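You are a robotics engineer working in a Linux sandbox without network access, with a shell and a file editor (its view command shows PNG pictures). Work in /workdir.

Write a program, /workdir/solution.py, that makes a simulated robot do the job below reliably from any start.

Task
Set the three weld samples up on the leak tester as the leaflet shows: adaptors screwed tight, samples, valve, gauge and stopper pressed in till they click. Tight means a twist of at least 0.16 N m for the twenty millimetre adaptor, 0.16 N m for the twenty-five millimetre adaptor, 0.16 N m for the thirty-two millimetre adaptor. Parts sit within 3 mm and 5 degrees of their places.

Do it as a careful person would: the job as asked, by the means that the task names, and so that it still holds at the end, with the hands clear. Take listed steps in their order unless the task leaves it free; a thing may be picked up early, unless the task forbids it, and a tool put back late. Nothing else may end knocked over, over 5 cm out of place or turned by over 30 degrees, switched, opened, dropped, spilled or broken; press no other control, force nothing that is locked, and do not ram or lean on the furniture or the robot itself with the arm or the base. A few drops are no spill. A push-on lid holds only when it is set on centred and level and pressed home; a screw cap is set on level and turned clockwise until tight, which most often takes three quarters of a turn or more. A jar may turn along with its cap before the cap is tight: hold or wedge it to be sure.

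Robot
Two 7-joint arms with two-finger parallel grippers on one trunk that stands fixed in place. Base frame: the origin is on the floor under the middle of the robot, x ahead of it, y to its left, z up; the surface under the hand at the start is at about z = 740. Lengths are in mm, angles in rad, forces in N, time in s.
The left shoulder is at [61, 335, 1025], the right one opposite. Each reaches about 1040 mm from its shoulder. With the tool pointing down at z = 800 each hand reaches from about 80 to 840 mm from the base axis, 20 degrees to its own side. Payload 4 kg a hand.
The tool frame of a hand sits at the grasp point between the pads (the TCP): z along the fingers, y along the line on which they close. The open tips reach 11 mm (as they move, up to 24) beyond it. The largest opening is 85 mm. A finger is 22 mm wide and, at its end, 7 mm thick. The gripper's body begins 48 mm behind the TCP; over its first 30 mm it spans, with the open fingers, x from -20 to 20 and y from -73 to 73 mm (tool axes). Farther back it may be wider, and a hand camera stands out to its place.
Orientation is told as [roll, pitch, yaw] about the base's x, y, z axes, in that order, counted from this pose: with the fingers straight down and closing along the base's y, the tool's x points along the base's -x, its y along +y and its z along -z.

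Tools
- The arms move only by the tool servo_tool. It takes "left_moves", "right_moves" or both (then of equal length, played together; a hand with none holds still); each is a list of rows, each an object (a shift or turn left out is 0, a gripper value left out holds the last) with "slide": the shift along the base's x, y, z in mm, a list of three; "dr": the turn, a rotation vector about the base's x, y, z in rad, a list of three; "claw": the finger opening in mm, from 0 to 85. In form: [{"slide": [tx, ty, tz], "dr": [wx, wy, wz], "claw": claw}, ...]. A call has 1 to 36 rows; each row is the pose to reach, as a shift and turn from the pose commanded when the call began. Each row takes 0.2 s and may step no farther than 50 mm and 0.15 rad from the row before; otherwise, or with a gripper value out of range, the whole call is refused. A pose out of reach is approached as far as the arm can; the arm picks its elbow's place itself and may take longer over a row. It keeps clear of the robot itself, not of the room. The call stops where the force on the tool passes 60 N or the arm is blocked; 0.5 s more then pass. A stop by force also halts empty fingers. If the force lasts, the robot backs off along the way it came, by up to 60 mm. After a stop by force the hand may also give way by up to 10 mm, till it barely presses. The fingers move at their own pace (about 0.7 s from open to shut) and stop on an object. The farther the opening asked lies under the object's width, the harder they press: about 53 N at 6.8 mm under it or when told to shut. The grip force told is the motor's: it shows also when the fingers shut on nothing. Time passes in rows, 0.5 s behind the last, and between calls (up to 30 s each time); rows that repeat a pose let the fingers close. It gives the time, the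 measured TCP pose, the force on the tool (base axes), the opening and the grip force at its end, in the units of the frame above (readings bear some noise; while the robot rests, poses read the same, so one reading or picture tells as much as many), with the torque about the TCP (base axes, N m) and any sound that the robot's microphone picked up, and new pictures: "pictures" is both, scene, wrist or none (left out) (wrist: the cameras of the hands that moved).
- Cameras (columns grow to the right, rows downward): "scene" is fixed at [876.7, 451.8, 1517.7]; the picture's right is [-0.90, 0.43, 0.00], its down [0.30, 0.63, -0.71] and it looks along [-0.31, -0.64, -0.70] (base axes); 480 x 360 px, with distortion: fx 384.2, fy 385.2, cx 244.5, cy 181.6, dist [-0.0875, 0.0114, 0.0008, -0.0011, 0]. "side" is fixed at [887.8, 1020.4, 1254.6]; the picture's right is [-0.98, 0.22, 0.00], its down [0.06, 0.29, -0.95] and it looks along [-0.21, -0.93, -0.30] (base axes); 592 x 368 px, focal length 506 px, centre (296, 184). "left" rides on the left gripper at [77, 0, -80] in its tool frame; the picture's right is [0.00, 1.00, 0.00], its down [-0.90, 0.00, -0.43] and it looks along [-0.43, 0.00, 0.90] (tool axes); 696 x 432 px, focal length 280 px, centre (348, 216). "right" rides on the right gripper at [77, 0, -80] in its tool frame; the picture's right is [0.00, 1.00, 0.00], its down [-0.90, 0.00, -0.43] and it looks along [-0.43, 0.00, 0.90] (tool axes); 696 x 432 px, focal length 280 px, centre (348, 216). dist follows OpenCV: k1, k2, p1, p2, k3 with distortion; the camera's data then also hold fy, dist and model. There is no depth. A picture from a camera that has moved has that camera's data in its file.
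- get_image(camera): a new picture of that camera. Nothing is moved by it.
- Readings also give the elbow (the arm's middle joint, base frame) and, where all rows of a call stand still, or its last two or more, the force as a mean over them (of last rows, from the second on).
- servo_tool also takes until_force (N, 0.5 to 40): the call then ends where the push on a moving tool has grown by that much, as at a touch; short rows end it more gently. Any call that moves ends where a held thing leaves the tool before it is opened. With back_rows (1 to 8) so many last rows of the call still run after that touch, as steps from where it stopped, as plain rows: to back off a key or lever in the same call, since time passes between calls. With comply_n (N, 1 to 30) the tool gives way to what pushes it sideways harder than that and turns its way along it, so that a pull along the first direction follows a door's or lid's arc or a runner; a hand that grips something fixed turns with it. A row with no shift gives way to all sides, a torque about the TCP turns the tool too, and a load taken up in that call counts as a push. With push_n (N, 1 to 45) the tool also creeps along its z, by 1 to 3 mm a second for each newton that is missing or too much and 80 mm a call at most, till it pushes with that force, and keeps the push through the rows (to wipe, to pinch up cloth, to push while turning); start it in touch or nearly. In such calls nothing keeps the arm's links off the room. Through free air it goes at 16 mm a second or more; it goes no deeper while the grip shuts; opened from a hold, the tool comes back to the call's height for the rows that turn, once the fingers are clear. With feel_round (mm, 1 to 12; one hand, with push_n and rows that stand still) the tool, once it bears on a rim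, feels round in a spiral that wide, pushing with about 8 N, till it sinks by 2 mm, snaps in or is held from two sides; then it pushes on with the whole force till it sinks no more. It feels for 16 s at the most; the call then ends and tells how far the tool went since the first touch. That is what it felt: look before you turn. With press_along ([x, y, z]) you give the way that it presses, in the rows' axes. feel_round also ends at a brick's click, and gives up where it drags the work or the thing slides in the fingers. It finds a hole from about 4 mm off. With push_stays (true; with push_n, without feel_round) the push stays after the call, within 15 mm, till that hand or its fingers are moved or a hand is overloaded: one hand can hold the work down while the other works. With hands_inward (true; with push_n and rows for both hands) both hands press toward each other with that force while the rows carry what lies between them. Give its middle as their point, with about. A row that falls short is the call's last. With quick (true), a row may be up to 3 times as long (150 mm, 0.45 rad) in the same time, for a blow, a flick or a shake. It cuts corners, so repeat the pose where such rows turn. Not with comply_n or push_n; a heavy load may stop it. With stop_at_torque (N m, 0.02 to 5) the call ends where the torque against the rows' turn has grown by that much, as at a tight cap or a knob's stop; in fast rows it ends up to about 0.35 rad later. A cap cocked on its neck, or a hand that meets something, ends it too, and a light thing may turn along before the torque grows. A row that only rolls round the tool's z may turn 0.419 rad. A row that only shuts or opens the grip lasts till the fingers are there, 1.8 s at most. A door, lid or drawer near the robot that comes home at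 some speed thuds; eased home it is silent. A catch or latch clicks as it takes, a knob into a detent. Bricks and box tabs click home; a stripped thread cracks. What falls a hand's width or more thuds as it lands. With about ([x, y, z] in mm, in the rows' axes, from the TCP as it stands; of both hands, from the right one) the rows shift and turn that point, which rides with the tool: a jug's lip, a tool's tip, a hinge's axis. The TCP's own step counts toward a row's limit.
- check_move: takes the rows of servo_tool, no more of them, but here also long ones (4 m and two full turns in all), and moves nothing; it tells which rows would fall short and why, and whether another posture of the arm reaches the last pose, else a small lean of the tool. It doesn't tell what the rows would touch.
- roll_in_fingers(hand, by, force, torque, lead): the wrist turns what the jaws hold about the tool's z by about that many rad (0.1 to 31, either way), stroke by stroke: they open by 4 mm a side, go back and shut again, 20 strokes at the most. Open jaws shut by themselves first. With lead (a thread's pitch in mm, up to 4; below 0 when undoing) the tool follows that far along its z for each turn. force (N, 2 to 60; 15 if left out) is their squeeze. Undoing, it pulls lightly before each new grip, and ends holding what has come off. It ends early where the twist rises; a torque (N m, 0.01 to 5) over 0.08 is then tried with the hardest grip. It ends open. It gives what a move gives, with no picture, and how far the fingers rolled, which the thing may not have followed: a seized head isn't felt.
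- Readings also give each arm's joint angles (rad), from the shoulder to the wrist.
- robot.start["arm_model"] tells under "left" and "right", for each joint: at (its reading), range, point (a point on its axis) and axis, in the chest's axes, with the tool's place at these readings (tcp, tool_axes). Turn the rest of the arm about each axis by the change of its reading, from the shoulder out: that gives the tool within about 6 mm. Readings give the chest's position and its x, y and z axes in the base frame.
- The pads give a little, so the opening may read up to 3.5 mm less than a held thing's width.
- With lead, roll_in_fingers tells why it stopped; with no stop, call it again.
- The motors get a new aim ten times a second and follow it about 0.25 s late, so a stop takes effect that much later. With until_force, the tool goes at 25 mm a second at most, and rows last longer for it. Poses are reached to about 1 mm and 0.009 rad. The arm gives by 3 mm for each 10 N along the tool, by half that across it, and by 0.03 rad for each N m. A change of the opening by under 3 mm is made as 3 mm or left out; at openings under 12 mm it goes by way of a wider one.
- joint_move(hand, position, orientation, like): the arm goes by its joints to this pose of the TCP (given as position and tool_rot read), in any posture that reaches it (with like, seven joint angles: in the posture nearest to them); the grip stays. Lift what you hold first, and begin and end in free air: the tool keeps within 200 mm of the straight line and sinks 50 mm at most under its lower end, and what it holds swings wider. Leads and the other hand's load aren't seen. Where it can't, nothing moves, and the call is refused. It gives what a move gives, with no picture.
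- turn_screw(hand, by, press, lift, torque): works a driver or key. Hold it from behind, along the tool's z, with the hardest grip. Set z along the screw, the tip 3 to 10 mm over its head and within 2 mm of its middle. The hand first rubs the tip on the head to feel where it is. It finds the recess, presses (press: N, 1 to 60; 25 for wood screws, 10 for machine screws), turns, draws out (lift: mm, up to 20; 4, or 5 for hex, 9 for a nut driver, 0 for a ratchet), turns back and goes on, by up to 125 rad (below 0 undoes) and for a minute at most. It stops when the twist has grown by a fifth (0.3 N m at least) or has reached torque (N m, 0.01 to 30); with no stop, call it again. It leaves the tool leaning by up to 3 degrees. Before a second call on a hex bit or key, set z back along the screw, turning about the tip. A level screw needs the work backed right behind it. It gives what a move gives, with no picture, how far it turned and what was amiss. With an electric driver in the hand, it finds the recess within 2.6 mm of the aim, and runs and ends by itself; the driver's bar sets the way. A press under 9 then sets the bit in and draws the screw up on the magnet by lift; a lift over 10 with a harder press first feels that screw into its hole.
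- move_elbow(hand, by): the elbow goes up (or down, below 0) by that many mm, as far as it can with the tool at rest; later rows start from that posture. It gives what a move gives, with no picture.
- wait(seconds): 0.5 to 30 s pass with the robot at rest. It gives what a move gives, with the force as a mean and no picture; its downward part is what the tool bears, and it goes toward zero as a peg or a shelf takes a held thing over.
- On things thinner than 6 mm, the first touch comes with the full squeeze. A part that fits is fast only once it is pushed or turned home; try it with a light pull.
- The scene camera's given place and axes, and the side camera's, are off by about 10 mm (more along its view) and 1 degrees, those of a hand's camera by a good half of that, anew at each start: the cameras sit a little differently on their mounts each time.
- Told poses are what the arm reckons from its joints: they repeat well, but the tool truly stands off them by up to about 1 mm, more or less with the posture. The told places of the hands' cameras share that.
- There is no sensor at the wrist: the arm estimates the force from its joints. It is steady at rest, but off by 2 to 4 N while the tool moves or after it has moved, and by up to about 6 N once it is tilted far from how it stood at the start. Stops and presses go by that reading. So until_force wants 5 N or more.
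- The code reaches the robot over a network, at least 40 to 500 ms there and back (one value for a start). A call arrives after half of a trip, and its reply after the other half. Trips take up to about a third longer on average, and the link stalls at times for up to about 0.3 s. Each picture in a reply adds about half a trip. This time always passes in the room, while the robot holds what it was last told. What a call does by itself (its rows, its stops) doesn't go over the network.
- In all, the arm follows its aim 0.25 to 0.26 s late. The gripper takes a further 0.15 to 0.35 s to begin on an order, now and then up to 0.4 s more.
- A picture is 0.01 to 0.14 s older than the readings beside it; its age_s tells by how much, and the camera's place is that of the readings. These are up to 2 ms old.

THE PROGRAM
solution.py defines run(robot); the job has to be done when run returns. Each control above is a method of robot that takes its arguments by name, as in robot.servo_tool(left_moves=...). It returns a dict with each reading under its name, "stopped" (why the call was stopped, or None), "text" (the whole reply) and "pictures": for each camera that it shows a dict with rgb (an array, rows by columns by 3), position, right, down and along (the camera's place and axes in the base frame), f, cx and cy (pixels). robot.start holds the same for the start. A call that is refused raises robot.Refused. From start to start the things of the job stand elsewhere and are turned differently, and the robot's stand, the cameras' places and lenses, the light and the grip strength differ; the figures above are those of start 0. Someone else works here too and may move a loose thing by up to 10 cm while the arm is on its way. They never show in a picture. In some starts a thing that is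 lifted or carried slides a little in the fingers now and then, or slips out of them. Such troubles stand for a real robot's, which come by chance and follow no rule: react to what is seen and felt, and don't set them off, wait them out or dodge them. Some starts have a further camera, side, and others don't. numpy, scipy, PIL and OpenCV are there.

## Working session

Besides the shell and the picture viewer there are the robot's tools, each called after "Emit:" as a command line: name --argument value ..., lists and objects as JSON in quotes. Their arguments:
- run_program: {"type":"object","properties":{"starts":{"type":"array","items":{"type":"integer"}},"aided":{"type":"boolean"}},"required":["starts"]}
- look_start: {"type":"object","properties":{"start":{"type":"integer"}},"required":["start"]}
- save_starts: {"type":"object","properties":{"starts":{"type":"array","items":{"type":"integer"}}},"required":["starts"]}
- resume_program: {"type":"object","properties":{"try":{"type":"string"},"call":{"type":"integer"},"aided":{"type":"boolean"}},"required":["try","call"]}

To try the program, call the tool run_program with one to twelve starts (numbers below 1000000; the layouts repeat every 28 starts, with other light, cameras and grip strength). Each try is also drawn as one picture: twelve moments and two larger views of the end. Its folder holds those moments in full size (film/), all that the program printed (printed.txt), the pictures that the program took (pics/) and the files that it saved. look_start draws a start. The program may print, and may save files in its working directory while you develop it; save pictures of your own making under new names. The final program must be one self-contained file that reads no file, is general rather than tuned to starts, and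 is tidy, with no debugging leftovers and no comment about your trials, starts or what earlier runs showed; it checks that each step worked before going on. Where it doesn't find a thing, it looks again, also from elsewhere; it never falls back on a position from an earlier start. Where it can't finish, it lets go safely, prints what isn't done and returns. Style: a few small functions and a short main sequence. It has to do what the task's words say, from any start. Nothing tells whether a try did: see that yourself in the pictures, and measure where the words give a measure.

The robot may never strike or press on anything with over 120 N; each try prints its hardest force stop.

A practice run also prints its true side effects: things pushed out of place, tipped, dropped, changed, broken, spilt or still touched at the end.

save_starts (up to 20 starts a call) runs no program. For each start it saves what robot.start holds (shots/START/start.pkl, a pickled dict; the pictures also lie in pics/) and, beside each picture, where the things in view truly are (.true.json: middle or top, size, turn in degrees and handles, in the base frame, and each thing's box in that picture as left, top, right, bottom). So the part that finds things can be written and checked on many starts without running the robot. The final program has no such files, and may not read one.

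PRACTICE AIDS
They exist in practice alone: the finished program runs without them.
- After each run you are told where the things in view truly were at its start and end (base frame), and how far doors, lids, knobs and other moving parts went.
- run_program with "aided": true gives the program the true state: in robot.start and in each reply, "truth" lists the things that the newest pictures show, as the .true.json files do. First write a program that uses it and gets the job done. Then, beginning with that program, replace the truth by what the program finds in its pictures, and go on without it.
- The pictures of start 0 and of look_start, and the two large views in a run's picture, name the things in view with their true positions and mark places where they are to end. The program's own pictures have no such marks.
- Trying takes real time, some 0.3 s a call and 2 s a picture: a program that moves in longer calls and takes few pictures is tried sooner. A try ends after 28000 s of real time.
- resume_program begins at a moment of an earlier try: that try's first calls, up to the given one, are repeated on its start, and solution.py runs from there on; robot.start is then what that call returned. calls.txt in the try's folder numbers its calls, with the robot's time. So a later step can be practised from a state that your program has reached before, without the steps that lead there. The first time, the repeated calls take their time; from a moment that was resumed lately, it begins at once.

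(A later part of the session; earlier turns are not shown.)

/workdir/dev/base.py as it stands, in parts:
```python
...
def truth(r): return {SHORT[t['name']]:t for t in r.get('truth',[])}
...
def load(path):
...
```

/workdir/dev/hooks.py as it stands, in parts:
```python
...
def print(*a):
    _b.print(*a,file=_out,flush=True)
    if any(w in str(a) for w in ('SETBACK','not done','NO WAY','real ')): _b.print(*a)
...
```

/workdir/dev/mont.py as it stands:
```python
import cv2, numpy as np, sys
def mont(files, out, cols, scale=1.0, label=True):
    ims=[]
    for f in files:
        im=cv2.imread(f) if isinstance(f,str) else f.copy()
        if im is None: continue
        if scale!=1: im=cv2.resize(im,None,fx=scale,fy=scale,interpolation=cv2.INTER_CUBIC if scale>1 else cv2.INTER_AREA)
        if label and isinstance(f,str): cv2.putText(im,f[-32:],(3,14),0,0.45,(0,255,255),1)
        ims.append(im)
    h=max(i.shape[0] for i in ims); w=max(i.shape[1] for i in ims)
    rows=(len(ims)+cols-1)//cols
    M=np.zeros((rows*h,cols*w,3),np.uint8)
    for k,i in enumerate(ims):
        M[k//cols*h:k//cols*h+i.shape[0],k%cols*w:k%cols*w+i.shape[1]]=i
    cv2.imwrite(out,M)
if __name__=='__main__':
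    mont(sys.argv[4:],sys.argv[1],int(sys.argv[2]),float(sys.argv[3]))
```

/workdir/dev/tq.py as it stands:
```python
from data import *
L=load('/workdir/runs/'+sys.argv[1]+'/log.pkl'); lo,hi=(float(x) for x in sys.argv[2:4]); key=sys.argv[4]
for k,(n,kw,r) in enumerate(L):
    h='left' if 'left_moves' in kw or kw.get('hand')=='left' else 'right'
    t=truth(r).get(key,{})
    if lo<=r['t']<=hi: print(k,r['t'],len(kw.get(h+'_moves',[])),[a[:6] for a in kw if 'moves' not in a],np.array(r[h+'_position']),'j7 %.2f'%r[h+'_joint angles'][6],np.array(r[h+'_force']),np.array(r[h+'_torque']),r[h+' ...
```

```bash
cd /workdir; for s in 25 6 10 13 16 0 3; do echo "== $s"; awk '/fit_part/{name=$0; d=""} /^  descend/{d=$0} /^  feel/{d=$0} /^  (press|shove)/{last=$0} /^  eased/{print substr(name,1,58) " | " substr(last,3,100)}' runs/019_start$s/dev.txt | sed 's/fit_part //; s/  */ /g'; done
```

```text
== 25
554 25 mm sample left 34 2.2 [18. 75.] | press 35 600.5 [-0.08 -0.29 -0.67] F [-6.3 10.4 34.6] T 0.23 gap 33.5 45.4 snap
613 32 mm sample left 41 0.8 [25. 60.] | press 35 643.7 [ 1.13 -0.1 -0.37] F [-12.2 6.2 34.9] T 0.24 gap 40.8 46.0 snap
656 20 mm sample left 29 1.1 [10. 75.] | press 25 692.7 [ 0.27 0.24 -2.48] F [-4.7 2.3 24.9] T 0.21 gap 28.8 51.0 snap
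943 valve left 30 2.1 [ 1. 90.] | press 25 979.5 [ 0.92 0.95 -2.57] F [-2.5 2.7 18.6] T 0.33 gap 29.2 45.9 snap
1046 stopper right 30 1.5 [16. 16.] | press 25 1086.1 [0.79 0.36 1.41] F [-9.9 -6.2 25.3] T 0.0 gap 31.5 48.9 snap
1175 gauge right 20 0.6 [30. 30.] | press 35 1204.5 [ 0.81 0.92 -2.15] F [-6.5 -5.1 33.3] T -0.15 gap 22.0 53.9 snap
== 6
428 25 mm sample right 34 2.9 [18. 75.] | press 35 471.1 [-0.19 -0.69 -0.2 ] F [-2.1 -4.5 33.8] T 0.27 gap 33.6 56.0 snap
485 32 mm sample right 41 1.7 [38. 50.] | press 35 518.0 [-0.47 -0.37 -0.03] F [-10.8 -4.8 34. ] T 0.04 gap 40.0 47.8 snap
528 20 mm sample right 29 3.7 [18. 75.] | press 25 554.9 [-0.7 0.42 -0.37] F [-5.5 -3.5 25.5] T 0.31 gap 28.8 59.7 snap
710 gauge left 20 0.3 [0. 0.] | press 35 736.0 [ 0.37 -2.12 -1.88] F [-3.8 2. 33.6] T 0.07 gap 22.1 55.8 snap
745 valve left 30 2.1 [ 1. 90.] | press 35 773.2 [ 0.01 -1.7 -4.02] F [-3.9 6.1 34.4] T 0.23 gap 30.0 59.2 snap
785 stopper left 30 1.1 [0. 0.] | press 25 820.7 [0.88 2.44 1.02] F [-4. 6.5 24.6] T 0.01 gap 31.6 60.1 snap
== 10
857 25 mm sample left 34 1.0 [26. 60.] | press 25 882.5 [ 0.39 -1.32 -0.22] F [-1. 1.2 25.1] T -0.22 gap 33.5 39.6 snap
955 32 mm sample left 41 0.9 [45. 40.] | press 45 999.8 [ 0.55 -0.43 -4.57] F [-6. 6.1 41.4] T -0.06 gap 40.5 39.6 snap
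1009 20 mm sample left 29 1.3 [25. 60.] | press 25 1031.7 [ 0.32 -0.35 -2.08] F [ 2. 3.7 24.9] T -0.6 gap 28.4 40.0 snap
1252 gauge right 20 0.3 [0. 0.] | press 45 1287.1 [ 0.45 -0.02 -2.47] F [ -9.6 -11.5 43.1] T 0.1 gap 21.9 47.2 snap
1304 valve left 30 1.7 [14. 75.] | press 25 1340.9 [ 0.14 -0.88 -3.16] F [ 6.1 2. 25.4] T -0.39 gap 29.7 39.6 snap
1352 stopper left 30 1.4 [16. 16.] | press 25 1385.0 [ 1.05 -1.21 1.14] F [ 1.6 4.4 25.4] T -0.08 gap 31.6 50.3 snap
== 13
465 25 mm sample left 34 1.5 [18. 75.] | press 45 496.5 [ 0.65 1.07 -2.03] F [-2.9 6.2 43.6] T 0.14 gap 34.0 43.7 snap
507 32 mm sample left 41 1.2 [25. 60.] | press 45 549.1 [ 0.23 -1.08 -0.33] F [-6.8 2.7 45.3] T -0.12 gap 41.2 44.5 snap
558 20 mm sample left 29 2.2 [18. 75.] | press 45 591.6 [ 0.54 -1.95 -5.05] F [-0.6 2.9 42.2] T -0.17 gap 29.2 43.3 snap
701 gauge left 20 0.3 [0. 0.] | press 35 726.2 [ 0.48 -0.51 -2.12] F [-8.1 4. 33.5] T 0.05 gap 22.1 51.3 snap
735 valve left 30 2.3 [14. 75.] | press 45 768.3 [ 0.06 -0.69 -20.31] F [-2.6 2.5 44.7] T 0.15 gap 23.9 16.1 snap
819 stopper right 30 0.8 [0. 0.] | press 25 844.4 [ 1.18 -0.32 0.11] F [-2.9 -5.3 24.5] T -0.07 gap 31.5 48.0 snap
== 16
517 25 mm sample left 34 1.7 [18. 75.] | press 35 548.5 [-0.17 -0.42 -0.53] F [-4.4 2.1 33.4] T -0.23 gap 34.5 41.0 snap
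560 32 mm sample left 41 1.7 [25. 60.] | press 25 592.0 [ 0.23 -0.94 -0.61] F [-3.7 -0.2 23.8] T -0.28 gap 40.4 42.0 snap
602 20 mm sample left 29 1.1 [10. 75.] | press 45 648.1 [ 0.13 0.53 -4.05] F [ 0.9 0.1 44.9] T -0.09 gap 28.9 41.6 snap
754 gauge left 20 0.3 [0. 0.] | press 35 778.5 [ 0.32 -1.93 1.48] F [-7.5 -1.6 33.5] T 0.01 gap 22.0 39.4 snap
788 valve left 30 1.8 [39. 50.] | press 35 820.4 [-0.12 0.74 -1.07] F [-3.3 1.1 35.6] T -0.07 gap 30.0 41.9 snap
829 stopper left 30 0.8 [0. 0.] | press 25 854.8 [0.47 1.24 0.52] F [-2.6 3.2 22.2] T -0.01 gap 31.2 36.5 snap
== 0
587 25 mm sample right 34 0.9 [36. 50.] | press 35 613.5 [0.2 0.02 1.13] F [-9.8 -2.5 34.8] T 0.08 gap 33.6 50.6 snap
672 32 mm sample right 41 0.7 [35. 50.] | press 25 708.0 [-0.11 0.46 1.56] F [-5.9 -1. 25.4] T 0.12 gap 40.3 51.5 snap
716 20 mm sample right 29 3.1 [18. 75.] | press 35 744.9 [ 0.99 -0.1 -3.39] F [-7.9 -4.7 33.5] T 0.1 gap 28.8 49.5 snap
839 gauge right 20 0.3 [0. 0.] | press 35 860.2 [ 0.25 0.54 -1.9 ] F [-10.2 -2.6 33.8] T -0.02 gap 22.1 48.8 snap
869 valve right 30 2.5 [14. 75.] | press 25 901.2 [ 0.16 -0.76 -3.49] F [-8.3 -4.4 23.8] T 0.22 gap 30.0 51.5 snap
913 stopper right 30 1.1 [16. 16.] | press 25 934.8 [-0.74 -0.49 -1.34] F [-10.8 -2.5 24.3] T 0.08 gap 31.6 51.9 snap
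== 3
796 25 mm sample left 34 1.8 [18. 75.] | press 35 837.0 [ 0.25 -0.5 -0.84] F [-2.2 3.2 34. ] T 0.0 gap 33.9 44.6 snap
847 32 mm sample left 41 0.7 [35. 50.] | press 45 888.7 [-1.2 -2.14 -0.65] F [-11.5 5.2 45.5] T -0.05 gap 40.2 35.8 snap
897 20 mm sample left 29 2.3 [18. 75.] | press 25 933.0 [ 1.12 -0. -2.14] F [-4.1 -0.9 24.8] T 0.06 gap 28.7 45.0 snap
978 gauge left 50 2.4 [36. 60.] | press 35 1021.0 [ 1.06 -1.13 -4.35] F [-10.1 3.8 33. ] T 0.69 gap 50.0 44.8 snap
1101 valve right 30 2.5 [14. 75.] | press 25 1136.7 [ 1.45 0.53 -2.7 ] F [-4.1 -2.4 22.8] T -0.05 gap 30.1 44.7 snap
1143 stopper right 30 0.8 [0. 0.] | press 25 1170.4 [ 1.45 0.87 -0.57] F [-3.7 -0.4 24.8] T 0.03 gap 31.1 38.4 snap
```

```bash
cd /workdir/dev; cat data.py; cat > fin.py <<'E'
from data import *
import glob
for d in sorted(glob.glob('/workdir/runs/%s_start*'%sys.argv[1])):
    L=load(d+'/log.pkl'); last={}
    for n,kw,r in L:
        last.update(truth(r))
    print(d.split('/')[-1],' '.join('%s:%s/%d'%(k,last[k].get('tilt'),last[k]['centre'][2]) for k in sorted(last) if 'centre' in last[k]))
E
python3 fin.py 019; python3 - <<'E'
from data import *
L=load('/workdir/runs/019_start1/log.pkl')
print(L[-3][2]['truth'])
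E
```

```text
import sys,glob,pickle,time,types,os; sys.path.insert(0,'/workdir/dev')
import numpy as np, cv2
from base import load, truth, SHORT
from mont import mont
import prog as P
from prog import *
np.set_printoptions(precision=2,suppress=True,linewidth=170)
KEYS='s32 s25 s20 a32 a25 a20 val gau sto'.split()
class Fake:
    class Refused(Exception): pass
    def __init__(s,start): s.start=start; s.next=None
    def servo_tool(s,**k): return s.next
def open_cell(path,bench=None):
    """cell + all views of a logged run"""
    L=load(path+'/log.pkl'); robot=Fake(L[0][2])
    if bench is not None: old=P.guess_bench; P.guess_bench=lambda v:bench
    cell=Cell(robot)
    if bench is not None: P.guess_bench=old
    views=[]; T={}
    for k,(n,kw,r) in enumerate(L):
        if 'truth' in r: T={**truth(r),**T}
        if k:
            for arm in cell.arms:
                if arm.side in r.get('pictures',{}):
                    robot.next=r; v=cell.photo(arm); v.k=k; v.truth=truth(r); v.tool=arm.pose; v.gap=arm.gap; views.append(v)
    cell.by=dict(zip(KEYS,cell.parts))
    return cell,views,T,L
def survey_path(s): return sorted(glob.glob(f'/workdir/runs/01[0-4]_start{s}'))[-1]
def draw(v,things,others=[],scale=1,img=None,found=0):
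    im=cv2.resize(v.rgb[...,::-1].copy(),None,fx=scale,fy=scale,interpolation=cv2.INTER_CUBIC) if img is None else img
    for t in things:
        if t.pose is None: continue
        pts,n,f,m,w=find_edges(v,t,others+[s for o in things if o is not t for s in o.solids],found or 2)
        for p,q,mm in zip(v.project(carry(t.pose,pts)),f,m):
            x,y=np.round((p+.5)*scale-.5).astype(int); im[y,x]=(255,0,255)
            if scale>2: cv2.circle(im,(x,y),1,(255,0,255),-1)
            if found and mm>0.2:
                x,y=np.round((q+.5)*scale-.5).astype(int); cv2.circle(im,(x,y),1 if scale>2 else 0,(0,255,255),-1)
    return im
def crop(v,im,point,size,scale):
    p=(v.project(np.array(point,float))+.5)*scale-.5
    return cv2.getRectSubPix(im,(size*scale,size*scale),(float(round(p[0])),float(round(p[1]))))
PAL=np.array([[0,255,0],[255,60,0],[0,0,255],[255,255,255],[255,0,255],[0,200,255],[40,60,80]])
def classes(v): return np.clip(np.tensordot(np.dstack(v.colours)/255,PAL,1),0,255).astype(np.uint8)
019_start0 a20:0/790 a25:0/790 a32:0/790 gau:0/913 leaf:0/873 s20:0/830 s25:0/836 s32:0/833 sto:0/887 val:1/890
019_start1 a20:0/790 a25:0/790 a32:0/790 gau:0/913 leaf:0/873 s20:0/830 s25:0/836 s32:0/833 sto:0/887 val:89/755
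019_start10 a20:0/790 a25:0/790 a32:0/790 gau:0/913 leaf:0/873 s20:0/830 s25:0/836 s32:0/833 sto:0/887 val:0/889
019_start13 a20:0/790 a25:0/790 a32:0/790 gau:0/913 leaf:0/873 s20:0/830 s25:0/836 s32:0/833 sto:0/887 val:2/890
019_start16 a20:0/790 a25:0/790 a32:0/790 gau:0/913 leaf:0/873 s20:0/830 s25:0/836 s32:0/833 sto:0/887 val:0/889
019_start25 a20:0/790 a25:0/790 a32:0/790 gau:0/913 leaf:0/873 s20:0/830 s25:0/836 s32:0/833 sto:0/887 val:1/890
019_start3 a20:0/790 a25:0/790 a32:0/790 gau:0/913 leaf:0/873 s20:0/830 s25:0/836 s32:0/833 sto:0/887 val:0/889
019_start6 a20:0/790 a25:0/790 a32:0/790 gau:0/913 leaf:0/873 s20:0/830 s25:0/836 s32:0/833 sto:0/887 val:0/889
[{'name': 'twenty millimetre adaptor', 'centre': [696.0, -39.0, 790.0], 'size': [34.0, 34.0, 32.0], 'yaw': 0.0, 'tilt': 0, 'foot_top_z': [774.0, 806.0]}, {'name': 'twenty millimetre weld sample', 'centre': [696.0, -39.0, 830.0], 'size': [29.0, 29.0, 84.0], 'yaw': 127.0, 'tilt': 0, 'foot_top_z': [788.0, 872.0]}, {'name': 'bleed valve', 'centre': [627.0, -172.0, 755.0], 'size': [30.0, 30.0, 58.0], 'yaw': 125.0, 'tilt': 89, 'foot_top_z': [733.0, 776.0]}, {'name': 'twenty-five millimetre adaptor', 'centre': [633.0, -103.0, 790.0], 'size': [39.0, 39.0, 32.0], 'yaw': 11.0, 'tilt': 0, 'foot_top_z': [774.0, 806.0]}, {'name': 'twenty-five millimetre weld sample', 'centre': [633.0, -103.0, 836.0], 'size': [34.0, 34.0, 96.0], 'yaw': -168.0, 'tilt': 0, 'foot_top_z': [788.0, 884.0]}, {'name': 'pressure gauge', 'centre': [633.0, -103.0, 913.0], 'size': [50.0, 34.0, 81.0], 'yaw': -135.0, 'tilt': 0, 'foot_top_z': [872.0, 953.0]}, {'name': 'thirty-two millimetre adaptor', 'centre': [569.0, -166.0, 790.0], 'size': [46.0, 46.0, 32.0], 'yaw': -36.0, 'tilt': 0, 'foot_top_z': [774.0, 806.0]}, {'name': 'thirty-two millimetre weld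 sample', 'centre': [569.0, -166.0, 833.0], 'size': [41.0, 41.0, 90.0], 'yaw': -104.0, 'tilt': 0, 'foot_top_z': [788.0, 878.0]}, {'name': 'blanking stopper', 'centre': [569.0, -166.0, 887.0], 'size': [41.0, 41.0, 40.0], 'yaw': -167.0, 'tilt': 0, 'foot_top_z': [866.0, 907.0]}]
```

```bash
cd /workdir/dev; python3 tq.py 019_start1 150 193 a25 | cut -c1-200; echo; python3 tq.py 019_start1 590 660 a20 | cut -c1-200
```

```text
45 153.0 36 [] [ 635.9 -103.4  804.8] j7 2.28 [0.3 0.1 0.1] [ 0.    0.19 -0.05] 46.8   [ 633. -103.  791.] -93.0 0
46 154.2 1 [] [ 635.5 -103.7  804.3] j7 2.28 [-0.2  0.1 -0.2] [-0.14  0.13 -0.05] 38.8   [ 633. -103.  791.] -93.0 0
47 161.9 36 ['stop_a'] [ 633.2 -100.8  802.8] j7 -1.70 [-1.6 -1.3  0.6] [ 0.1   0.01 -0.33] 38.8 row 33  [ 633. -103.  790.] 12.0 0
48 162.7 1 [] [ 633.4 -100.5  802.7] j7 -1.74 [-0.6 -1.5 -0.3] [0.1  0.   0.45] 38.8   [ 633. -103.  790.] 11.0 0
49 163.5 1 [] [633.8 -99.7 802.9] j7 -1.80 [0.8 1.8 0.2] [-0.05 -0.05  0.33] 38.8   [ 633. -103.  790.] 11.0 0
50 164.2 1 [] [ 634.  -100.   802.9] j7 -1.90 [-0.3 -1.6  0.6] [ 0.2  -0.05  0.13] 38.8   [ 633. -103.  790.] 11.0 0
51 165.4 1 [] [634.2 -98.7 803. ] j7 -1.91 [ 0.   0.8 -0.2] [-0.09  0.03  0.04] 47.2   [ 633. -103.  790.] 11.0 0
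52 173.2 36 [] [ 634.  -102.7  803.8] j7 2.57 [0.3 0.8 0. ] [-0.12  0.02 -0.08] 47.2   [ 633. -103.  790.] 11.0 0
53 175.2 1 [] [ 634.1 -102.7  804.2] j7 2.57 [0.2 0.7 0. ] [-0.13  0.   -0.09] 38.8   [ 633. -103.  790.] 11.0 0
54 176.1 36 ['stop_a'] [ 634.  -102.7  804.1] j7 2.54 [-0.4  0.9  0. ] [ 0.05 -0.03 -0.27] 38.8 row 2   [ 633. -103.  790.] 12.0 0
55 176.9 1 [] [ 634.  -102.7  804.1] j7 2.51 [-1.3 -0.2  0.2] [-0.08 -0.08  0.49] 38.8   [ 633. -103.  790.] 11.0 0
56 177.7 1 [] [ 633.8 -102.8  804.1] j7 2.45 [ 1.3 -0.5 -1.3] [-0.09  0.26  0.45] 38.8   [ 633. -103.  790.] 11.0 0
57 178.5 1 [] [ 633.8 -102.9  804. ] j7 2.35 [-0.1  1.3  0.4] [-0.18 -0.06  0.32] 38.8   [ 633. -103.  790.] 11.0 0
58 179.7 1 [] [ 633.8 -102.9  804.1] j7 2.35 [0.1 0.3 0.7] [0.   0.05 0.06] 47.6   [ 633. -103.  790.] 11.0 0
59 181.0 4 [] [ 634.2 -102.9  803.8] j7 2.83 [-0.7  1.6 -0.4] [-0.27  0.04 -0.02] 47.6   [ 633. -103.  790.] 11.0 0
60 182.2 1 [] [ 634.  -102.3  803.9] j7 2.83 [ 0.4  4.8 -0.4] [-0.33  0.08 -0.06] 38.8   [ 633. -103.  790.] 11.0 0
61 183.5 36 ['stop_a'] [ 634.  -102.6  803.9] j7 2.63 [-1.1  1.9 -2.1] [-0.11 -0.03 -0.14] 38.4 row 3   [ 633. -103.  790.] 12.0 0
62 184.3 1 [] [ 634.  -102.7  803.9] j7 2.60 [-0.1  0.7  0.4] [-0.13  0.13  0.57] 38.4   [ 633. -103.  790.] 11.0 0
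63 185.4 1 [] [ 634.1 -102.7  803.9] j7 2.59 [-0.3  0.3 -0.1] [ 0.06  0.07 -0.05] 47.6   [ 633. -103.  790.] 11.0 0
64 187.4 1 ['until_'] [ 634.1 -102.5  839.1] j7 2.60 [-1.  -0.4  0. ] [-0.01  0.1  -0.09] 47.6   [ 633. -103.  790.] 11.0 0
65 192.8 20 [] [ 390.5 -461.1 1092.2] j7 2.41 [ 0.1 -0.9 -0.5] [ 0.07  0.21 -0.03] 47.6   [ 633. -103.  790.] 11.0 0

201 592.6 26 [] [699.6 -40.1 803.7] j7 1.87 [0.7 0.9 0. ] [-0.28  0.01  0.  ] 42.4   [696. -39. 790.] 39.0 0
202 593.8 1 [] [698.3 -41.1 803.8] j7 1.87 [-2.1 -1.5 -0.9] [-0.14  0.19  0.07] 34.0   [697. -39. 790.] 39.0 0
203 596.5 26 ['stop_a'] [696.3 -39.9 803.8] j7 0.87 [-0.4  0.5 -1.2] [-0.12 -0.04 -0.13] 33.5 row 9   [696. -39. 790.] 0.0 0
204 597.3 1 [] [696.2 -39.9 803.7] j7 0.82 [ 0.9  0.4 -0.7] [0.03 0.15 0.34] 33.5   [696. -39. 790.] 0.0 0
205 598.2 1 [] [696.2 -39.8 803.7] j7 0.75 [0.4 1.5 1. ] [-0.15  0.13  0.43] 34.0   [696. -39. 790.] 0.0 0
206 599.0 1 [] [696.1 -39.7 803.6] j7 0.64 [ 0.  -1.7 -0.9] [0.23 0.1  0.16] 34.0   [696. -39. 790.] 0.0 0
207 600.2 1 [] [696.1 -39.6 803.7] j7 0.64 [-0.1 -1.6 -0.5] [ 0.21  0.16 -0.06] 42.4   [696. -39. 790.] 0.0 0
208 602.6 9 [] [698.6 -40.7 803.6] j7 1.87 [-1.7  0.2 -0.9] [-0.09 -0.16 -0.02] 42.4   [696. -39. 790.] 0.0 0
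209 604.0 1 [] [698.4 -40.9 803.8] j7 1.88 [-5.7 -2.5  2. ] [-0.04 -0.12  0.03] 33.5   [697. -39. 790.] 0.0 0
210 605.0 26 ['stop_a'] [698.6 -41.9 803.8] j7 1.78 [-0.3  0.3  0.1] [-0.19 -0.16 -0.15] 34.0 row 3   [696. -39. 790.] 5.0 0
211 605.8 1 [] [698.4 -41.9 803.8] j7 1.74 [ 2.1 -0.7 -0.1] [-0.28 -0.02  0.29] 34.0   [696. -39. 790.] 3.0 0
212 606.5 1 [] [697.9 -41.4 803.5] j7 1.66 [ 2.4 -1.5 -1.6] [-0.07  0.08  0.32] 34.0   [696. -39. 790.] 0.0 0
213 607.3 1 [] [697.1 -40.2 803.6] j7 1.55 [ 2.2 -1.  -1.1] [-0.02  0.06  0.19] 34.0   [696. -39. 790.] 0.0 0
214 608.5 1 [] [697.2 -40.6 803.2] j7 1.54 [ 0.7  2.  -0.7] [-0.26  0.03 -0.01] 42.4   [696. -39. 790.] 0.0 0
215 609.5 2 [] [698.8 -39.8 804. ] j7 1.84 [-0.5  1.1 -0.2] [-0.19 -0.12  0.05] 42.4   [696. -39. 790.] 0.0 0
216 610.7 1 [] [697.3 -39.8 804. ] j7 1.84 [-5.6 -1.6  1.7] [-0.23 -0.17  0.01] 33.5   [697. -39. 790.] 0.0 0
217 611.7 26 ['stop_a'] [698.3 -41.4 804. ] j7 1.76 [-0.2  0.  -0.9] [-0.07  0.02 -0.16] 34.0 row 2   [696. -39. 790.] 3.0 0
218 612.5 1 [] [698.2 -41.5 804. ] j7 1.72 [-2.3 -2.3 -0.8] [-0.03 -0.08  0.31] 34.0   [696. -39. 790.] 0.0 0
219 613.3 1 [] [697.5 -40.8 804. ] j7 1.65 [-0.1  1.   1. ] [-0.21 -0.08  0.4 ] 34.0   [696. -39. 790.] 0.0 0
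220 614.1 1 [] [696.8 -39.9 803.8] j7 1.54 [-0.7  0.1 -0.6] [-0.15 -0.13  0.09] 34.0   [696. -39. 790.] 0.0 0
221 615.6 1 [] [696.8 -39.9 803.9] j7 1.53 [-0.1  0.6 -1.3] [-0.19 -0.05 -0.05] 42.0   [696. -39. 790.] 0.0 0
222 616.7 2 [] [699.3 -39.4 804.1] j7 1.82 [ 0.6  0.1 -0.8] [-0.14  0.18  0.01] 42.0   [696. -39. 790.] 0.0 0
223 618.0 1 [] [697.5 -39.9 804.2] j7 1.82 [-5.7 -0.8  1.8] [-0.34 -0.12 -0.08] 33.5   [697. -39. 790.] 0.0 0
224 619.0 26 ['stop_a'] [698.8 -42.  804. ] j7 1.76 [ 0.3 -2.   1.1] [-0.19 -0.09 -0.38] 34.0 row 2   [696. -39. 790.] 7.0 0
225 619.8 1 [] [698.6 -42.  804. ] j7 1.72 [ 0.1 -1.8  0. ] [-0.14 -0.27  0.17] 34.0   [696. -39. 790.] 5.0 0
226 620.7 1 [] [698.4 -42.1 804. ] j7 1.65 [ 1.2 -1.4  0.8] [-0.18 -0.14  0.22] 34.0   [696. -39. 790.] 1.0 0
227 621.5 1 [] [697.5 -41.  803.9] j7 1.54 [ 0.8 -0.6  0.2] [-0.21 -0.05  0.16] 34.0   [696. -39. 790.] 0.0 0
228 622.6 1 [] [697.4 -40.9 803.9] j7 1.53 [-0.3 -0.2 -0.4] [ 0.03 -0.03 -0.01] 42.0   [696. -39. 790.] 0.0 0
229 623.6 2 [] [698.  -38.7 803.8] j7 1.82 [0.7 0.1 0. ] [-0.21  0.    0.02] 42.0   [696. -39. 790.] 0.0 0
230 624.8 1 [] [697.5 -39.9 803.9] j7 1.82 [-5.9 -1.6 -0.9] [-0.19 -0.19 -0.15] 33.5   [697. -39. 790.] 0.0 0
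231 625.8 26 ['stop_a'] [698.3 -41.2 804. ] j7 1.77 [-0.3 -1.8  0.6] [-0.12 -0.08 -0.27] 34.0 row 2   [696. -39. 790.] 5.0 0
232 626.6 1 [] [698.2 -41.3 804. ] j7 1.74 [ 1.3 -0.9 -0.8] [-0.18 -0.07  0.28] 34.0   [696. -39. 790.] 3.0 0
233 627.4 1 [] [697.8 -41.1 804. ] j7 1.67 [ 0.7 -0.9 -0.7] [-0.15 -0.02  0.34] 34.0   [696. -39. 790.] 0.0 0
234 628.2 1 [] [696.7 -39.7 803.9] j7 1.57 [ 0.1 -0.4 -0.1] [-0.25 -0.16  0.2 ] 34.0   [696. -39. 790.] 0.0 0
235 629.4 1 [] [696.6 -39.7 803.8] j7 1.56 [0.3 1.4 0.2] [-0.34  0.13 -0.01] 42.0   [696. -39. 790.] 0.0 0
236 630.4 2 [] [698.7 -39.8 805. ] j7 1.86 [ 0.1 -0.5 -1.6] [ 0.09 -0.07 -0.09] 42.0   [696. -39. 790.] 0.0 0
237 631.5 1 [] [697.6 -40.3 803.8] j7 1.85 [-1.3  0.   1.9] [-0.23  0.15 -0.07] 33.5   [696. -39. 790.] 0.0 0
238 632.5 26 ['stop_a'] [698.5 -41.  803.7] j7 1.83 [0.2 0.2 0.4] [-0.25  0.15 -0.13] 33.5 row 2   [696. -39. 790.] 3.0 0
239 633.2 1 [] [698.3 -41.1 803.7] j7 1.78 [ 2.  -1.9 -1.3] [ 0.02 -0.11  0.25] 33.5   [696. -39. 790.] 0.0 0
240 634.0 1 [] [698.4 -41.7 803.7] j7 1.71 [-0.5 -2.6 -2.1] [-0.09 -0.16  0.36] 34.0   [696. -39. 790.] 0.0 0
241 634.8 1 [] [697.1 -40.  803.9] j7 1.60 [ 0.6  0.7 -0.5] [-0.1  -0.08  0.15] 34.0   [696. -39. 790.] 0.0 0
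242 636.3 1 [] [697.7 -40.5 803.1] j7 1.59 [0.4 0.7 0.7] [-0.17  0.12  0.04] 42.4   [696. -39. 790.] 0.0 0
243 637.3 2 [] [697.8 -39.1 804.7] j7 1.87 [ 0.  -0.7  0. ] [-0.08  0.07 -0.02] 42.4   [696. -39. 790.] 0.0 0
244 639.0 1 [] [698.  -40.2 805. ] j7 1.88 [-1.7 -2.9  1.4] [ 0.01  0.04 -0.1 ] 34.0   [696. -39. 790.] 0.0 0
245 639.9 27 ['stop_a'] [696.7 -39.1 804.7] j7 1.83 [-1.7 -1.   2.4] [-0.13  0.03 -0.29] 33.5 row 2   [696. -39. 790.] 1.0 0
246 640.7 1 [] [696.9 -39.4 804.7] j7 1.79 [-3.   3.6 -0.7] [-0.26 -0.23  0.44] 33.5   [696. -39. 790.] 0.0 0
247 641.5 1 [] [697.5 -40.4 804.8] j7 1.73 [-2.1  2.4  0.9] [-0.09 -0.2   0.34] 34.0   [696. -39. 790.] 0.0 0
248 642.4 1 [] [698.  -41.4 804.6] j7 1.63 [-0.7  0.6 -0.2] [0.09 0.   0.28] 34.0   [696. -39. 790.] 0.0 0
249 643.9 1 [] [698.3 -41.  804.6] j7 1.62 [ 1.2 -0.4 -0.1] [-0.08  0.2   0.01] 42.4   [696. -39. 790.] 0.0 0
250 644.9 2 [] [699.2 -40.6 803.9] j7 1.92 [-0.5  1.1 -0.7] [-0.12 -0.06  0.03] 42.4   [696. -39. 790.] 0.0 0
251 646.7 1 [] [699.3 -41.8 804.2] j7 1.92 [-1.8 -1.3  0. ] [-0.23  0.02  0.02] 34.0   [696. -39. 790.] 0.0 0
252 647.8 27 ['stop_a'] [699.  -42.1 804.1] j7 1.81 [-1.  -0.3  0.2] [-0.05  0.07 -0.12] 33.5 row 3   [696. -39. 790.] 0.0 0
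253 648.6 1 [] [699.3 -42.7 804.2] j7 1.77 [-0.3 -1.3 -0.3] [-0.01  0.    0.49] 33.5   [696. -39. 790.] 0.0 0
254 649.4 1 [] [699.  -43.  804.2] j7 1.70 [-0.6  0.1 -0.8] [-0.22 -0.07  0.39] 34.0   [696. -39. 790.] 0.0 0
255 650.2 1 [] [698.3 -42.9 804. ] j7 1.59 [-2.2 -0.7 -0.1] [0.13 0.02 0.37] 34.0   [696. -39. 790.] 0.0 0
256 651.4 1 [] [698.8 -43.1 804.2] j7 1.59 [0.7 0.9 0.7] [-0.14  0.01  0.06] 42.4   [696. -39. 790.] 0.0 0
257 653.4 1 ['until_'] [699.4 -42.9 839.1] j7 1.60 [ 0.3  1.7 -1.4] [-0.2   0.09 -0.08] 42.4   [696. -39. 790.] 0.0 0
258 657.2 12 [] [ 623.9 -316.2 1013.1] j7 1.56 [-0.5  0.8  0.1] [-0.18  0.04 -0.08] 42.4   [696. -39. 790.] 0.0 0
259 660.0 11 [] [ 382.7 -474.2 1092.2] j7 1.59 [-0.8 -0.7 -0.3] [ 0.06 -0.07  0.  ] 42.4   [696. -39. 790.] 0.0 0
```

```bash
cd /workdir; grep -h twist runs/019_start*/dev.txt | awk '{printf "%.2f(%.2f) ", $3-$4, $3-$2}'; echo; cd dev; python3 tq.py 019_start3 250 263 a25 | cut -c1-200; python3 tq.py 019_start3 530 545 a20 | cut -c1-200
```

```text
0.75(0.75) 0.62(0.73) 0.73(0.79) 0.09(0.18) 0.26(0.41) 0.62(0.63) 0.65(0.71) 0.22(0.09) 0.20(0.16) 0.14(0.08) 0.17(0.24) 0.21(0.35) 0.11(0.22) 0.27(0.38) 0.31(0.35) 0.45(0.61) 0.61(0.79) 0.16(0.21) 0.36(0.22) 0.58(0.51) 0.86(0.90) 0.40(0.61) 0.47(0.39) 0.51(0.61) 0.52(0.64) 0.64(0.61) 1.06(1.14) 0.32(0.37) 0.69(0.67) 0.81(0.84) 0.55(0.68) 0.83(0.77) 0.79(0.69) 0.33(0.42) 
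71 253.7 36 ['stop_a'] [632.9  38.3 803.5] j7 0.65 [1.2 1.2 1.1] [-0.02  0.16 -0.16] 38.5 row 29  [633.  39. 790.] -118.0 0
72 254.7 1 [] [632.9  38.3 803.5] j7 0.69 [ 3.4 -0.6  0.4] [0.08 0.47 0.28] 38.5   [633.  39. 790.] -121.0 0
73 255.6 1 [] [632.7  38.7 803.5] j7 0.75 [2.  0.4 0.6] [-0.12  0.    0.33] 38.8   [633.  39. 790.] -123.0 0
74 256.5 1 [] [632.4  39.5 803.3] j7 0.83 [0.1 2.3 0.4] [-0.3   0.01  0.66] 38.8   [633.  39. 790.] -123.0 0
75 257.8 1 [] [632.4  39.6 803.4] j7 0.86 [-0.8  2.7  0.5] [-0.02 -0.09 -0.03] 47.6   [633.  39. 790.] -123.0 0
76 259.9 1 ['until_'] [631.8  40.  838.4] j7 0.85 [1.1 1.4 0.9] [-0.12  0.23 -0.1 ] 47.6   [633.  39. 790.] -123.0 0
77 263.0 12 [] [ 373.9  166.9 1093.1] j7 0.84 [ 1.   0.7 -1.4] [ 0.22  0.21 -0.07] 47.6   [633.  39. 790.] -123.0 0
154 534.9 36 ['stop_a'] [696.7 101.6 803.6] j7 0.97 [-0.1 -0.5  0.5] [-0.13  0.41 -0.17] 33.6 row 28  [697. 103. 790.] 41.0 0
155 535.8 1 [] [696.3 102.1 803.6] j7 1.01 [ 1.2 -0.3  0.5] [0.02 0.14 0.06] 33.6   [697. 103. 790.] 41.0 0
156 536.7 1 [] [696.3 102.3 803.7] j7 1.08 [ 3.  -0.3  0.7] [0.04 0.18 0.13] 33.2   [696. 103. 790.] 40.0 0
157 537.6 1 [] [696.1 102.6 803.7] j7 1.16 [0.2 0.2 0. ] [-0.1  -0.09  0.71] 33.6   [697. 103. 790.] 39.0 0
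158 539.0 1 [] [696.  102.7 803.4] j7 1.19 [-0.4  0.7  0. ] [ 0.09 -0.03  0.16] 42.7   [697. 103. 790.] 39.0 0
159 541.1 1 ['until_'] [696.1 103.8 838.5] j7 1.16 [ 0.1 -0.7  0.3] [ 0.23  0.2  -0.06] 42.7   [697. 103. 790.] 39.0 0
160 544.4 12 [] [ 392.3  207.2 1093.8] j7 1.31 [-0.6  0.3  0.3] [0.21 0.1  0.02] 42.7   [697. 103. 790.] 39.0 0
```

```bash
cd /workdir/dev; cat state.py; cat moves.py; cat bed.py
```

```text
from data import *
def state(run,t=1e9):
    path=f'/workdir/runs/{run}'; L=load(path+'/log.pkl'); K=[]
    f=open(path+'/kept.pkl','rb')
    while True:
        try: K.append(pickle.load(f))
        except EOFError: break
    k=[k for k in K if k[1]<=t][-1]
    old=P.guess_bench; P.guess_bench=lambda v:k[5]; cell=Cell(Fake(L[0][2])); P.guess_bench=old
    cell.leaflet.pose=k[6]
    for p,q in zip(cell.parts,k[7]): p.pose=q
    cell.arm=[a for a in cell.arms if a.side==k[2]][0]; cell.arm.mount.pose=k[8]
    cell.link.reading=[r for n,kw,r in L if r['t']<=t][-1]; cell.by=dict(zip(KEYS,cell.parts))
    return cell,L
from data import *
L=load(sys.argv[1]+'/log.pkl'); last={}; lo,hi=(int(x) for x in sys.argv[2:4]) if len(sys.argv)>2 else (0,9999)
for k,(n,kw,r) in enumerate(L):
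    ch=''
    for a,t in truth(r).items():
        if a in last and norm(np.subtract(t['centre'],last[a]))>1.5: ch+=f" {a}{np.array(t['centre']).astype(int)}/{t.get('tilt')}"; last[a]=t['centre']
        last.setdefault(a,t['centre'])
    h='left' if 'left_moves' in kw or kw.get('hand')=='left' else 'right'
    if lo<=k<=hi and (ch or 'heard' in r or len(sys.argv)>4): print(k,r['t'],h[0],r.get(h+'_position'),r.get(h+'_finger_gap'),r.get(h+'_force'),r.get('heard',''),(r['stopped'] or '')[:70],ch)
from data import *
class Mock(Fake):
    def __init__(s,start): s.start=start
def bed(s):
    tp,lp,pp,side,start,last=pickle.load(open(f'/workdir/dev/cells/{s}.pkl','rb'))
    old=P.guess_bench,P.View; P.guess_bench=lambda v:tp; P.View=lambda *a:None
    start=dict(start,pictures={k:None for k in('scene','left','right')}); cell=Cell(Mock(start)); P.guess_bench,P.View=old
    cell.link.reading=dict(last); cell.leaflet.pose=lp
    for p,q in zip(cell.parts,pp): p.pose=q
    if s not in (3,21): cell.parts[7].pose=cell.parts[7].pose@spin(Z,PI)
    cell.by=dict(zip(KEYS,cell.parts)); cell.key={p:k for k,p in cell.by.items()}
    cell.arm=[a for a in cell.arms if a.side==side][0]; cell.arm.calibrated=True; cell.parked=cell.other(cell.arm)
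    def setarm(arm,pose,angles):
        r=cell.link.reading; r[arm.side+'_position']=place_of(pose); r[arm.side+'_joint angles']=angles
        r[arm.side+'_tool_rot']=Rotation.from_matrix((pose@spin(Y,PI))[:3,:3]).as_euler('xyz')
    for arm in cell.arms:
        def run(path,claw=None,arm=arm):
            tr=arm.follow(arm.angles,np.r_[[arm.pose],path],[]); assert len(tr)==len(path)+1,'follow'
            setarm(arm,path[-1],tr[-1])
        def raise_elbow(arm=arm):
            a=arm.angles
            if abs(a[2])<=0.8: return
            for _ in range(60):
                tool,pts,ax=arm.forward(a); J=np.c_[np.cross(ax,place_of(tool)-pts)/1000,ax]
                n=np.linalg.svd(J.T)[2][-1]; up=sum(n[i]*np.cross(ax[i],pts[3]-pts[i])[2] for i in range(3))
                if abs(up)<8: break
                b=a+0.05*n*np.sign(up)
                if (b<arm.model['range'][:,0]+.05).any() or (b>arm.model['range'][:,1]-.05).any(): break
                a=b
            setarm(arm,arm.pose,a)
        arm.run=run; arm.raise_elbow=raise_elbow
    cell.setarm=setarm
    return cell
def act(cell,m):
    arm,part=m.arm,m.part; pick,place=part.pose@m.hold,m.goal@m.hold
    w=arm.route(arm.pose,arm.angles,shift(Z,HOVER)@pick,cell.obstacles(),m.grip.hand)
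    w=arm.route(pick,w[1],place,cell.obstacles(part),laden(m))
    up=shift(Z,60)@place; tr=arm.follow(w[1],[up,up],[]); cell.setarm(arm,*((up,tr[-1]) if tr else (place,w[1]))); part.pose=m.goal; cell.link.reading[arm.side+'_finger_gap']=m.grip.opening; cell.withdraw(arm)
def desc(cell,m):
    a,b=m.part.pose@m.hold,m.goal@m.hold
    return f"{cell.key[m.part]}{m.arm.side[0].upper()}{m.part.grips.index(m.grip) if m.grip in m.part.grips else ''}:{m.cost:.1f}({np.degrees(np.arccos(min(1,-a[2,2]))):.0f},{np.degrees(np.arccos(min(1,-b[2,2]))):.0f})"
```

```bash
cd /workdir; for s in 10 0 25 16; do echo "=== $s"; grep -v "^  found\|^  seen\|^  turn\|^calibrated" runs/019_start$s/dev.txt | grep -B7 -A1 "SETBACK" | cut -c1-150; done
```

```text
=== 10
51 fit_part 25 mm adaptor left 39 0.2 [0. 0.]
  again 0.46 0.8
  descend 76.4 [ 0.27  0.09 -0.36] F [ 2.6 -0.6 -0.8] T 0.01 gap 47.2 0.0  
  in hand 0.35 0.44 [ 0.12 -0.22  1.14] -1.9
82 SETBACK the left hand fell short: stopped in row 12 (left hand): the held thing left the tool; the commanded pose is now the measured one
123 fit_part 32 mm adaptor left 46 0.3 [8. 8.]
--
   twist -0.08 0.71 0.1 
352 clear_part 25 mm adaptor left 39 6.1 [30. 60.]
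  again 0.45 1.6
  descend 363.4 [-0.2   0.36 -0.17] F [ 2.8  0.2 -0.9] T 0.03 gap 47.2 0.1  
  in hand 0.4 0.37 [-2.37  0.38  3.56] 1.6
  descend 371.1 [-0.4  0.  32.5] F [ 3.   2.  -0.6] T 0.06 gap 38.9 50.5 (left hand): the force on the too 
  descend 372.2 [-0.3  0.2 32.5] F [ 3.3  1.1 -0.3] T -0.04 gap 38.9 50.4 (left hand): the force on the too 
372 SETBACK the left hand has no free way
428 clear_part 25 mm adaptor left 39 6.1 [45. 45.]
--
  in hand 0.65 0.66 [-0.16  0.22  0.04] 0.1
  descend 466.9 [ 0.   -0.36  2.16] F [ 2.  -0.6  0.3] T -0.27 gap 38.9 44.5  
  descend 467.7 [ 0.   -0.26  2.16] F [ 2.2 -1.1  1. ] T -0.28 gap 38.9 45.2  
517 clear_part 25 mm adaptor right 39 1.7 [50. 40.]
  again 0.48 0.5
  descend 547.5 [ 0.42  0.43 -0.61] F [-1.  -1.5  0.7] T 0.04 gap 47.2 0.0  
  in hand 0.39 0.44 [-1.42 -0.16  1.49] -0.3
552 SETBACK the right hand fell short: stopped in row 4 (right hand): the held thing left the tool; the commanded pose is now the measured one
596 clear_part 25 mm adaptor right 39 2.1 [40. 50.]
--
  eased 884.8 [ 0.29 -1.52 -0.02] F [ 3.3 -4.   1. ] T -0.23 gap 33.5 40.4  
894 fit_part 32 mm sample left 41 1.0 [45. 40.]
  again 0.46 4.2
  descend 903.3 [-0.59  0.31 -0.25] F [-0.2 -1.3 -1.5] T -0.15 gap 49.7 0.0  
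  in hand 0.42 0.64 [ 0.34 -0.71  0.52] -0.3
  descend 909.7 [-0.2 -0.3 31.2] F [-0.3 -0.6 -1.3] T -0.12 gap 40.5 40.1 (left hand): the force on the too 
  descend 910.9 [-0.1 -0.6 31.1] F [ 1.5 -0.7 -1.6] T 0.03 gap 40.5 39.9 (left hand): the force on the too 
911 SETBACK the left hand has no free way
955 fit_part 32 mm sample left 41 0.9 [45. 40.]
--
  in hand 0.18 0.22 [0.37 0.11 1.37] -2.5
  in hand 0.09 0.15 [ 1.64 -0.81 -0.54] 2.3
  descend 1125.0 [-0.01 -0.54 12.85] F [ 0.3 -2.5  0.3] T -0.1 gap 49.7 39.4 (right hand): the force on the to 
  descend 1126.2 [-0.21 -0.64 12.75] F [-1.5 -1.5 -0.2] T -0.18 gap 49.7 39.5 (right hand): the force on the to 
  feel 1143.5 [-0.01 -7.14 11.45] F [-0.7  0.4  8. ] T -0.16 gap 49.1 37.6  
  descend 1153.3 [-0.6  0.2 32.5] F [-0.9 -0.3 -1.3] T -0.1 gap 49.1 37.3 (right hand): the force on the to 
  descend 1154.5 [-0.4 -0.1 31.6] F [ 0.5  0.1 -2.2] T -0.03 gap 49.1 36.9 (right hand): the force on the to 
1154 SETBACK the gauge doesn't go in
1212 fit_part gauge right 50 3.5 [36. 60.]
=== 0
  eased 615.6 [-0.1   0.22  1.13] F [-1.2  2.2  3.3] T 0.01 gap 33.6 51.8  
623 fit_part 32 mm sample right 41 0.7 [45. 40.]
  again 0.49 0.8
  descend 634.5 [-0.2   0.55  1.19] F [ 1.  -0.8 -1.9] T 0.25 gap 49.6 0.1  
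  in hand 0.46 0.47 [-1.6   0.46  2.27] 0.1
  descend 638.3 [ 0.3 -0.3 31.8] F [ 0.2 -0.7 -1.3] T 0.06 gap 40.3 51.6 (right hand): the force on the to 
  descend 639.3 [ 0.8  0.4 31.8] F [ 0.3 -1.  -0.9] T 0.05 gap 40.3 51.6 (right hand): the force on the to 
639 SETBACK the right hand has no free way
NO WAY BACK [ 1.48  1.04  0.92  1.86 -0.3   0.12 -0.9 ]
=== 25
  descend 206.4 [ 0.08 -0.36  5.42] F [-0.9 -0.1 -2.6] T 0.11 gap 44.5 45.3 (left hand): the force on the too 
  descend 207.8 [ 0.08 -0.36  5.42] F [-1.1  0.  -2.8] T 0.08 gap 44.5 45.0 (left hand): the force on the too 
   twist 0.05 1.19 0.13 
292 fit_part 20 mm adaptor left 34 0.3 [8. 8.]
  again 0.39 1.4
  descend 301.2 [ 0.12  0.15 -0.54] F [-2.3  0.3  0.1] T 0.11 gap 42.0 0.0  
  in hand 0.34 0.38 [ 0.45  0.8  -0.14] -2.1
306 SETBACK the left hand fell short: stopped in row 6 (left hand): the held thing left the tool; the commanded pose is now the measured one
354 fit_part 20 mm adaptor left 34 0.3 [8. 8.]
--
  descend 779.9 [0.83 0.36 9.99] F [-3.7  2.1  0. ] T 0.25 gap 50.0 45.9 (left hand): the force on the too 
  descend 781.3 [0.53 0.46 9.89] F [-4.1  2.3 -0.4] T 0.33 gap 50.0 45.6 (left hand): the force on the too 
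  feel 790.9 [ 2.83  4.76 -0.01] F [-4.   0.5 -0.4] T 0.26 gap 50.0 45.3 (left hand): it sank and bears ag 
801 fit_part gauge left 50 0.9 [0. 0.]
  again 0.29 4.0
  descend 809.8 [ 0.03  0.05 -0.46] F [-1.1  0.4  0. ] T -0.05 gap 58.8 0.1  
  in hand 0.24 0.29 [-0.23  0.6  -2.81] 0.0
815 SETBACK the left hand fell short: stopped in row 5 (left hand): the held thing left the tool; the commanded pose is now the measured one
868 fit_part gauge left 50 3.6 [36. 60.]
  again 0.39 1.6
  descend 888.1 [ 0.47 -0.13  0.  ] F [-2.6  0.  -0.2] T -0.09 gap 58.0 0.0  
  in hand 0.28 0.31 [-2.75 -0.36  0.79] 1.7
893 SETBACK the left hand fell short: stopped in row 5 (left hand): the held thing left the tool; the commanded pose is now the measured one
943 fit_part valve left 30 2.1 [ 1. 90.]
--
  in hand 0.26 0.3 [-0.93  0.45  2.24] 1.9
  in hand 0.18 0.22 [1.22 0.13 1.26] -3.0
  descend 1198.5 [0.71 0.32 5.45] F [-0.2  3.1 -3.1] T -0.27 gap 22.0 55.1 (right hand): the force on the to 
  descend 1199.6 [0.31 0.52 1.45] F [ 2.8  3.9 -1.1] T -0.11 gap 22.0 53.3  
  press 25 1202.0 [ 0.61  1.22 -0.75] F [-2.  -1.3 23.8] T -0.11 gap 22.0 54.1  
  press 35 1204.5 [ 0.81  0.92 -2.15] F [-6.5 -5.1 33.3] T -0.15 gap 22.0 53.9  snap
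  eased 1206.9 [ 0.91  0.92 -2.05] F [1.  3.1 0.3] T -0.17 gap 22.0 54.0  
1219 SETBACK the right hand can't look the table over
not done: []
=== 16
50 fit_part 25 mm adaptor left 39 0.2 [0. 0.]
  again 0.38 1.2
  descend 74.8 [-0.11 -0.44 -0.36] F [ 1.4  1.4 -0.8] T 0.13 gap 47.2 0.0  
  in hand 0.3 0.36 [ 0.54 -0.71 -0.29] -1.6
79 SETBACK the left hand fell short: stopped in row 4 (left hand): the held thing left the tool; the commanded pose is now the measured one
125 fit_part 25 mm adaptor left 39 0.2 [0. 0.]
```

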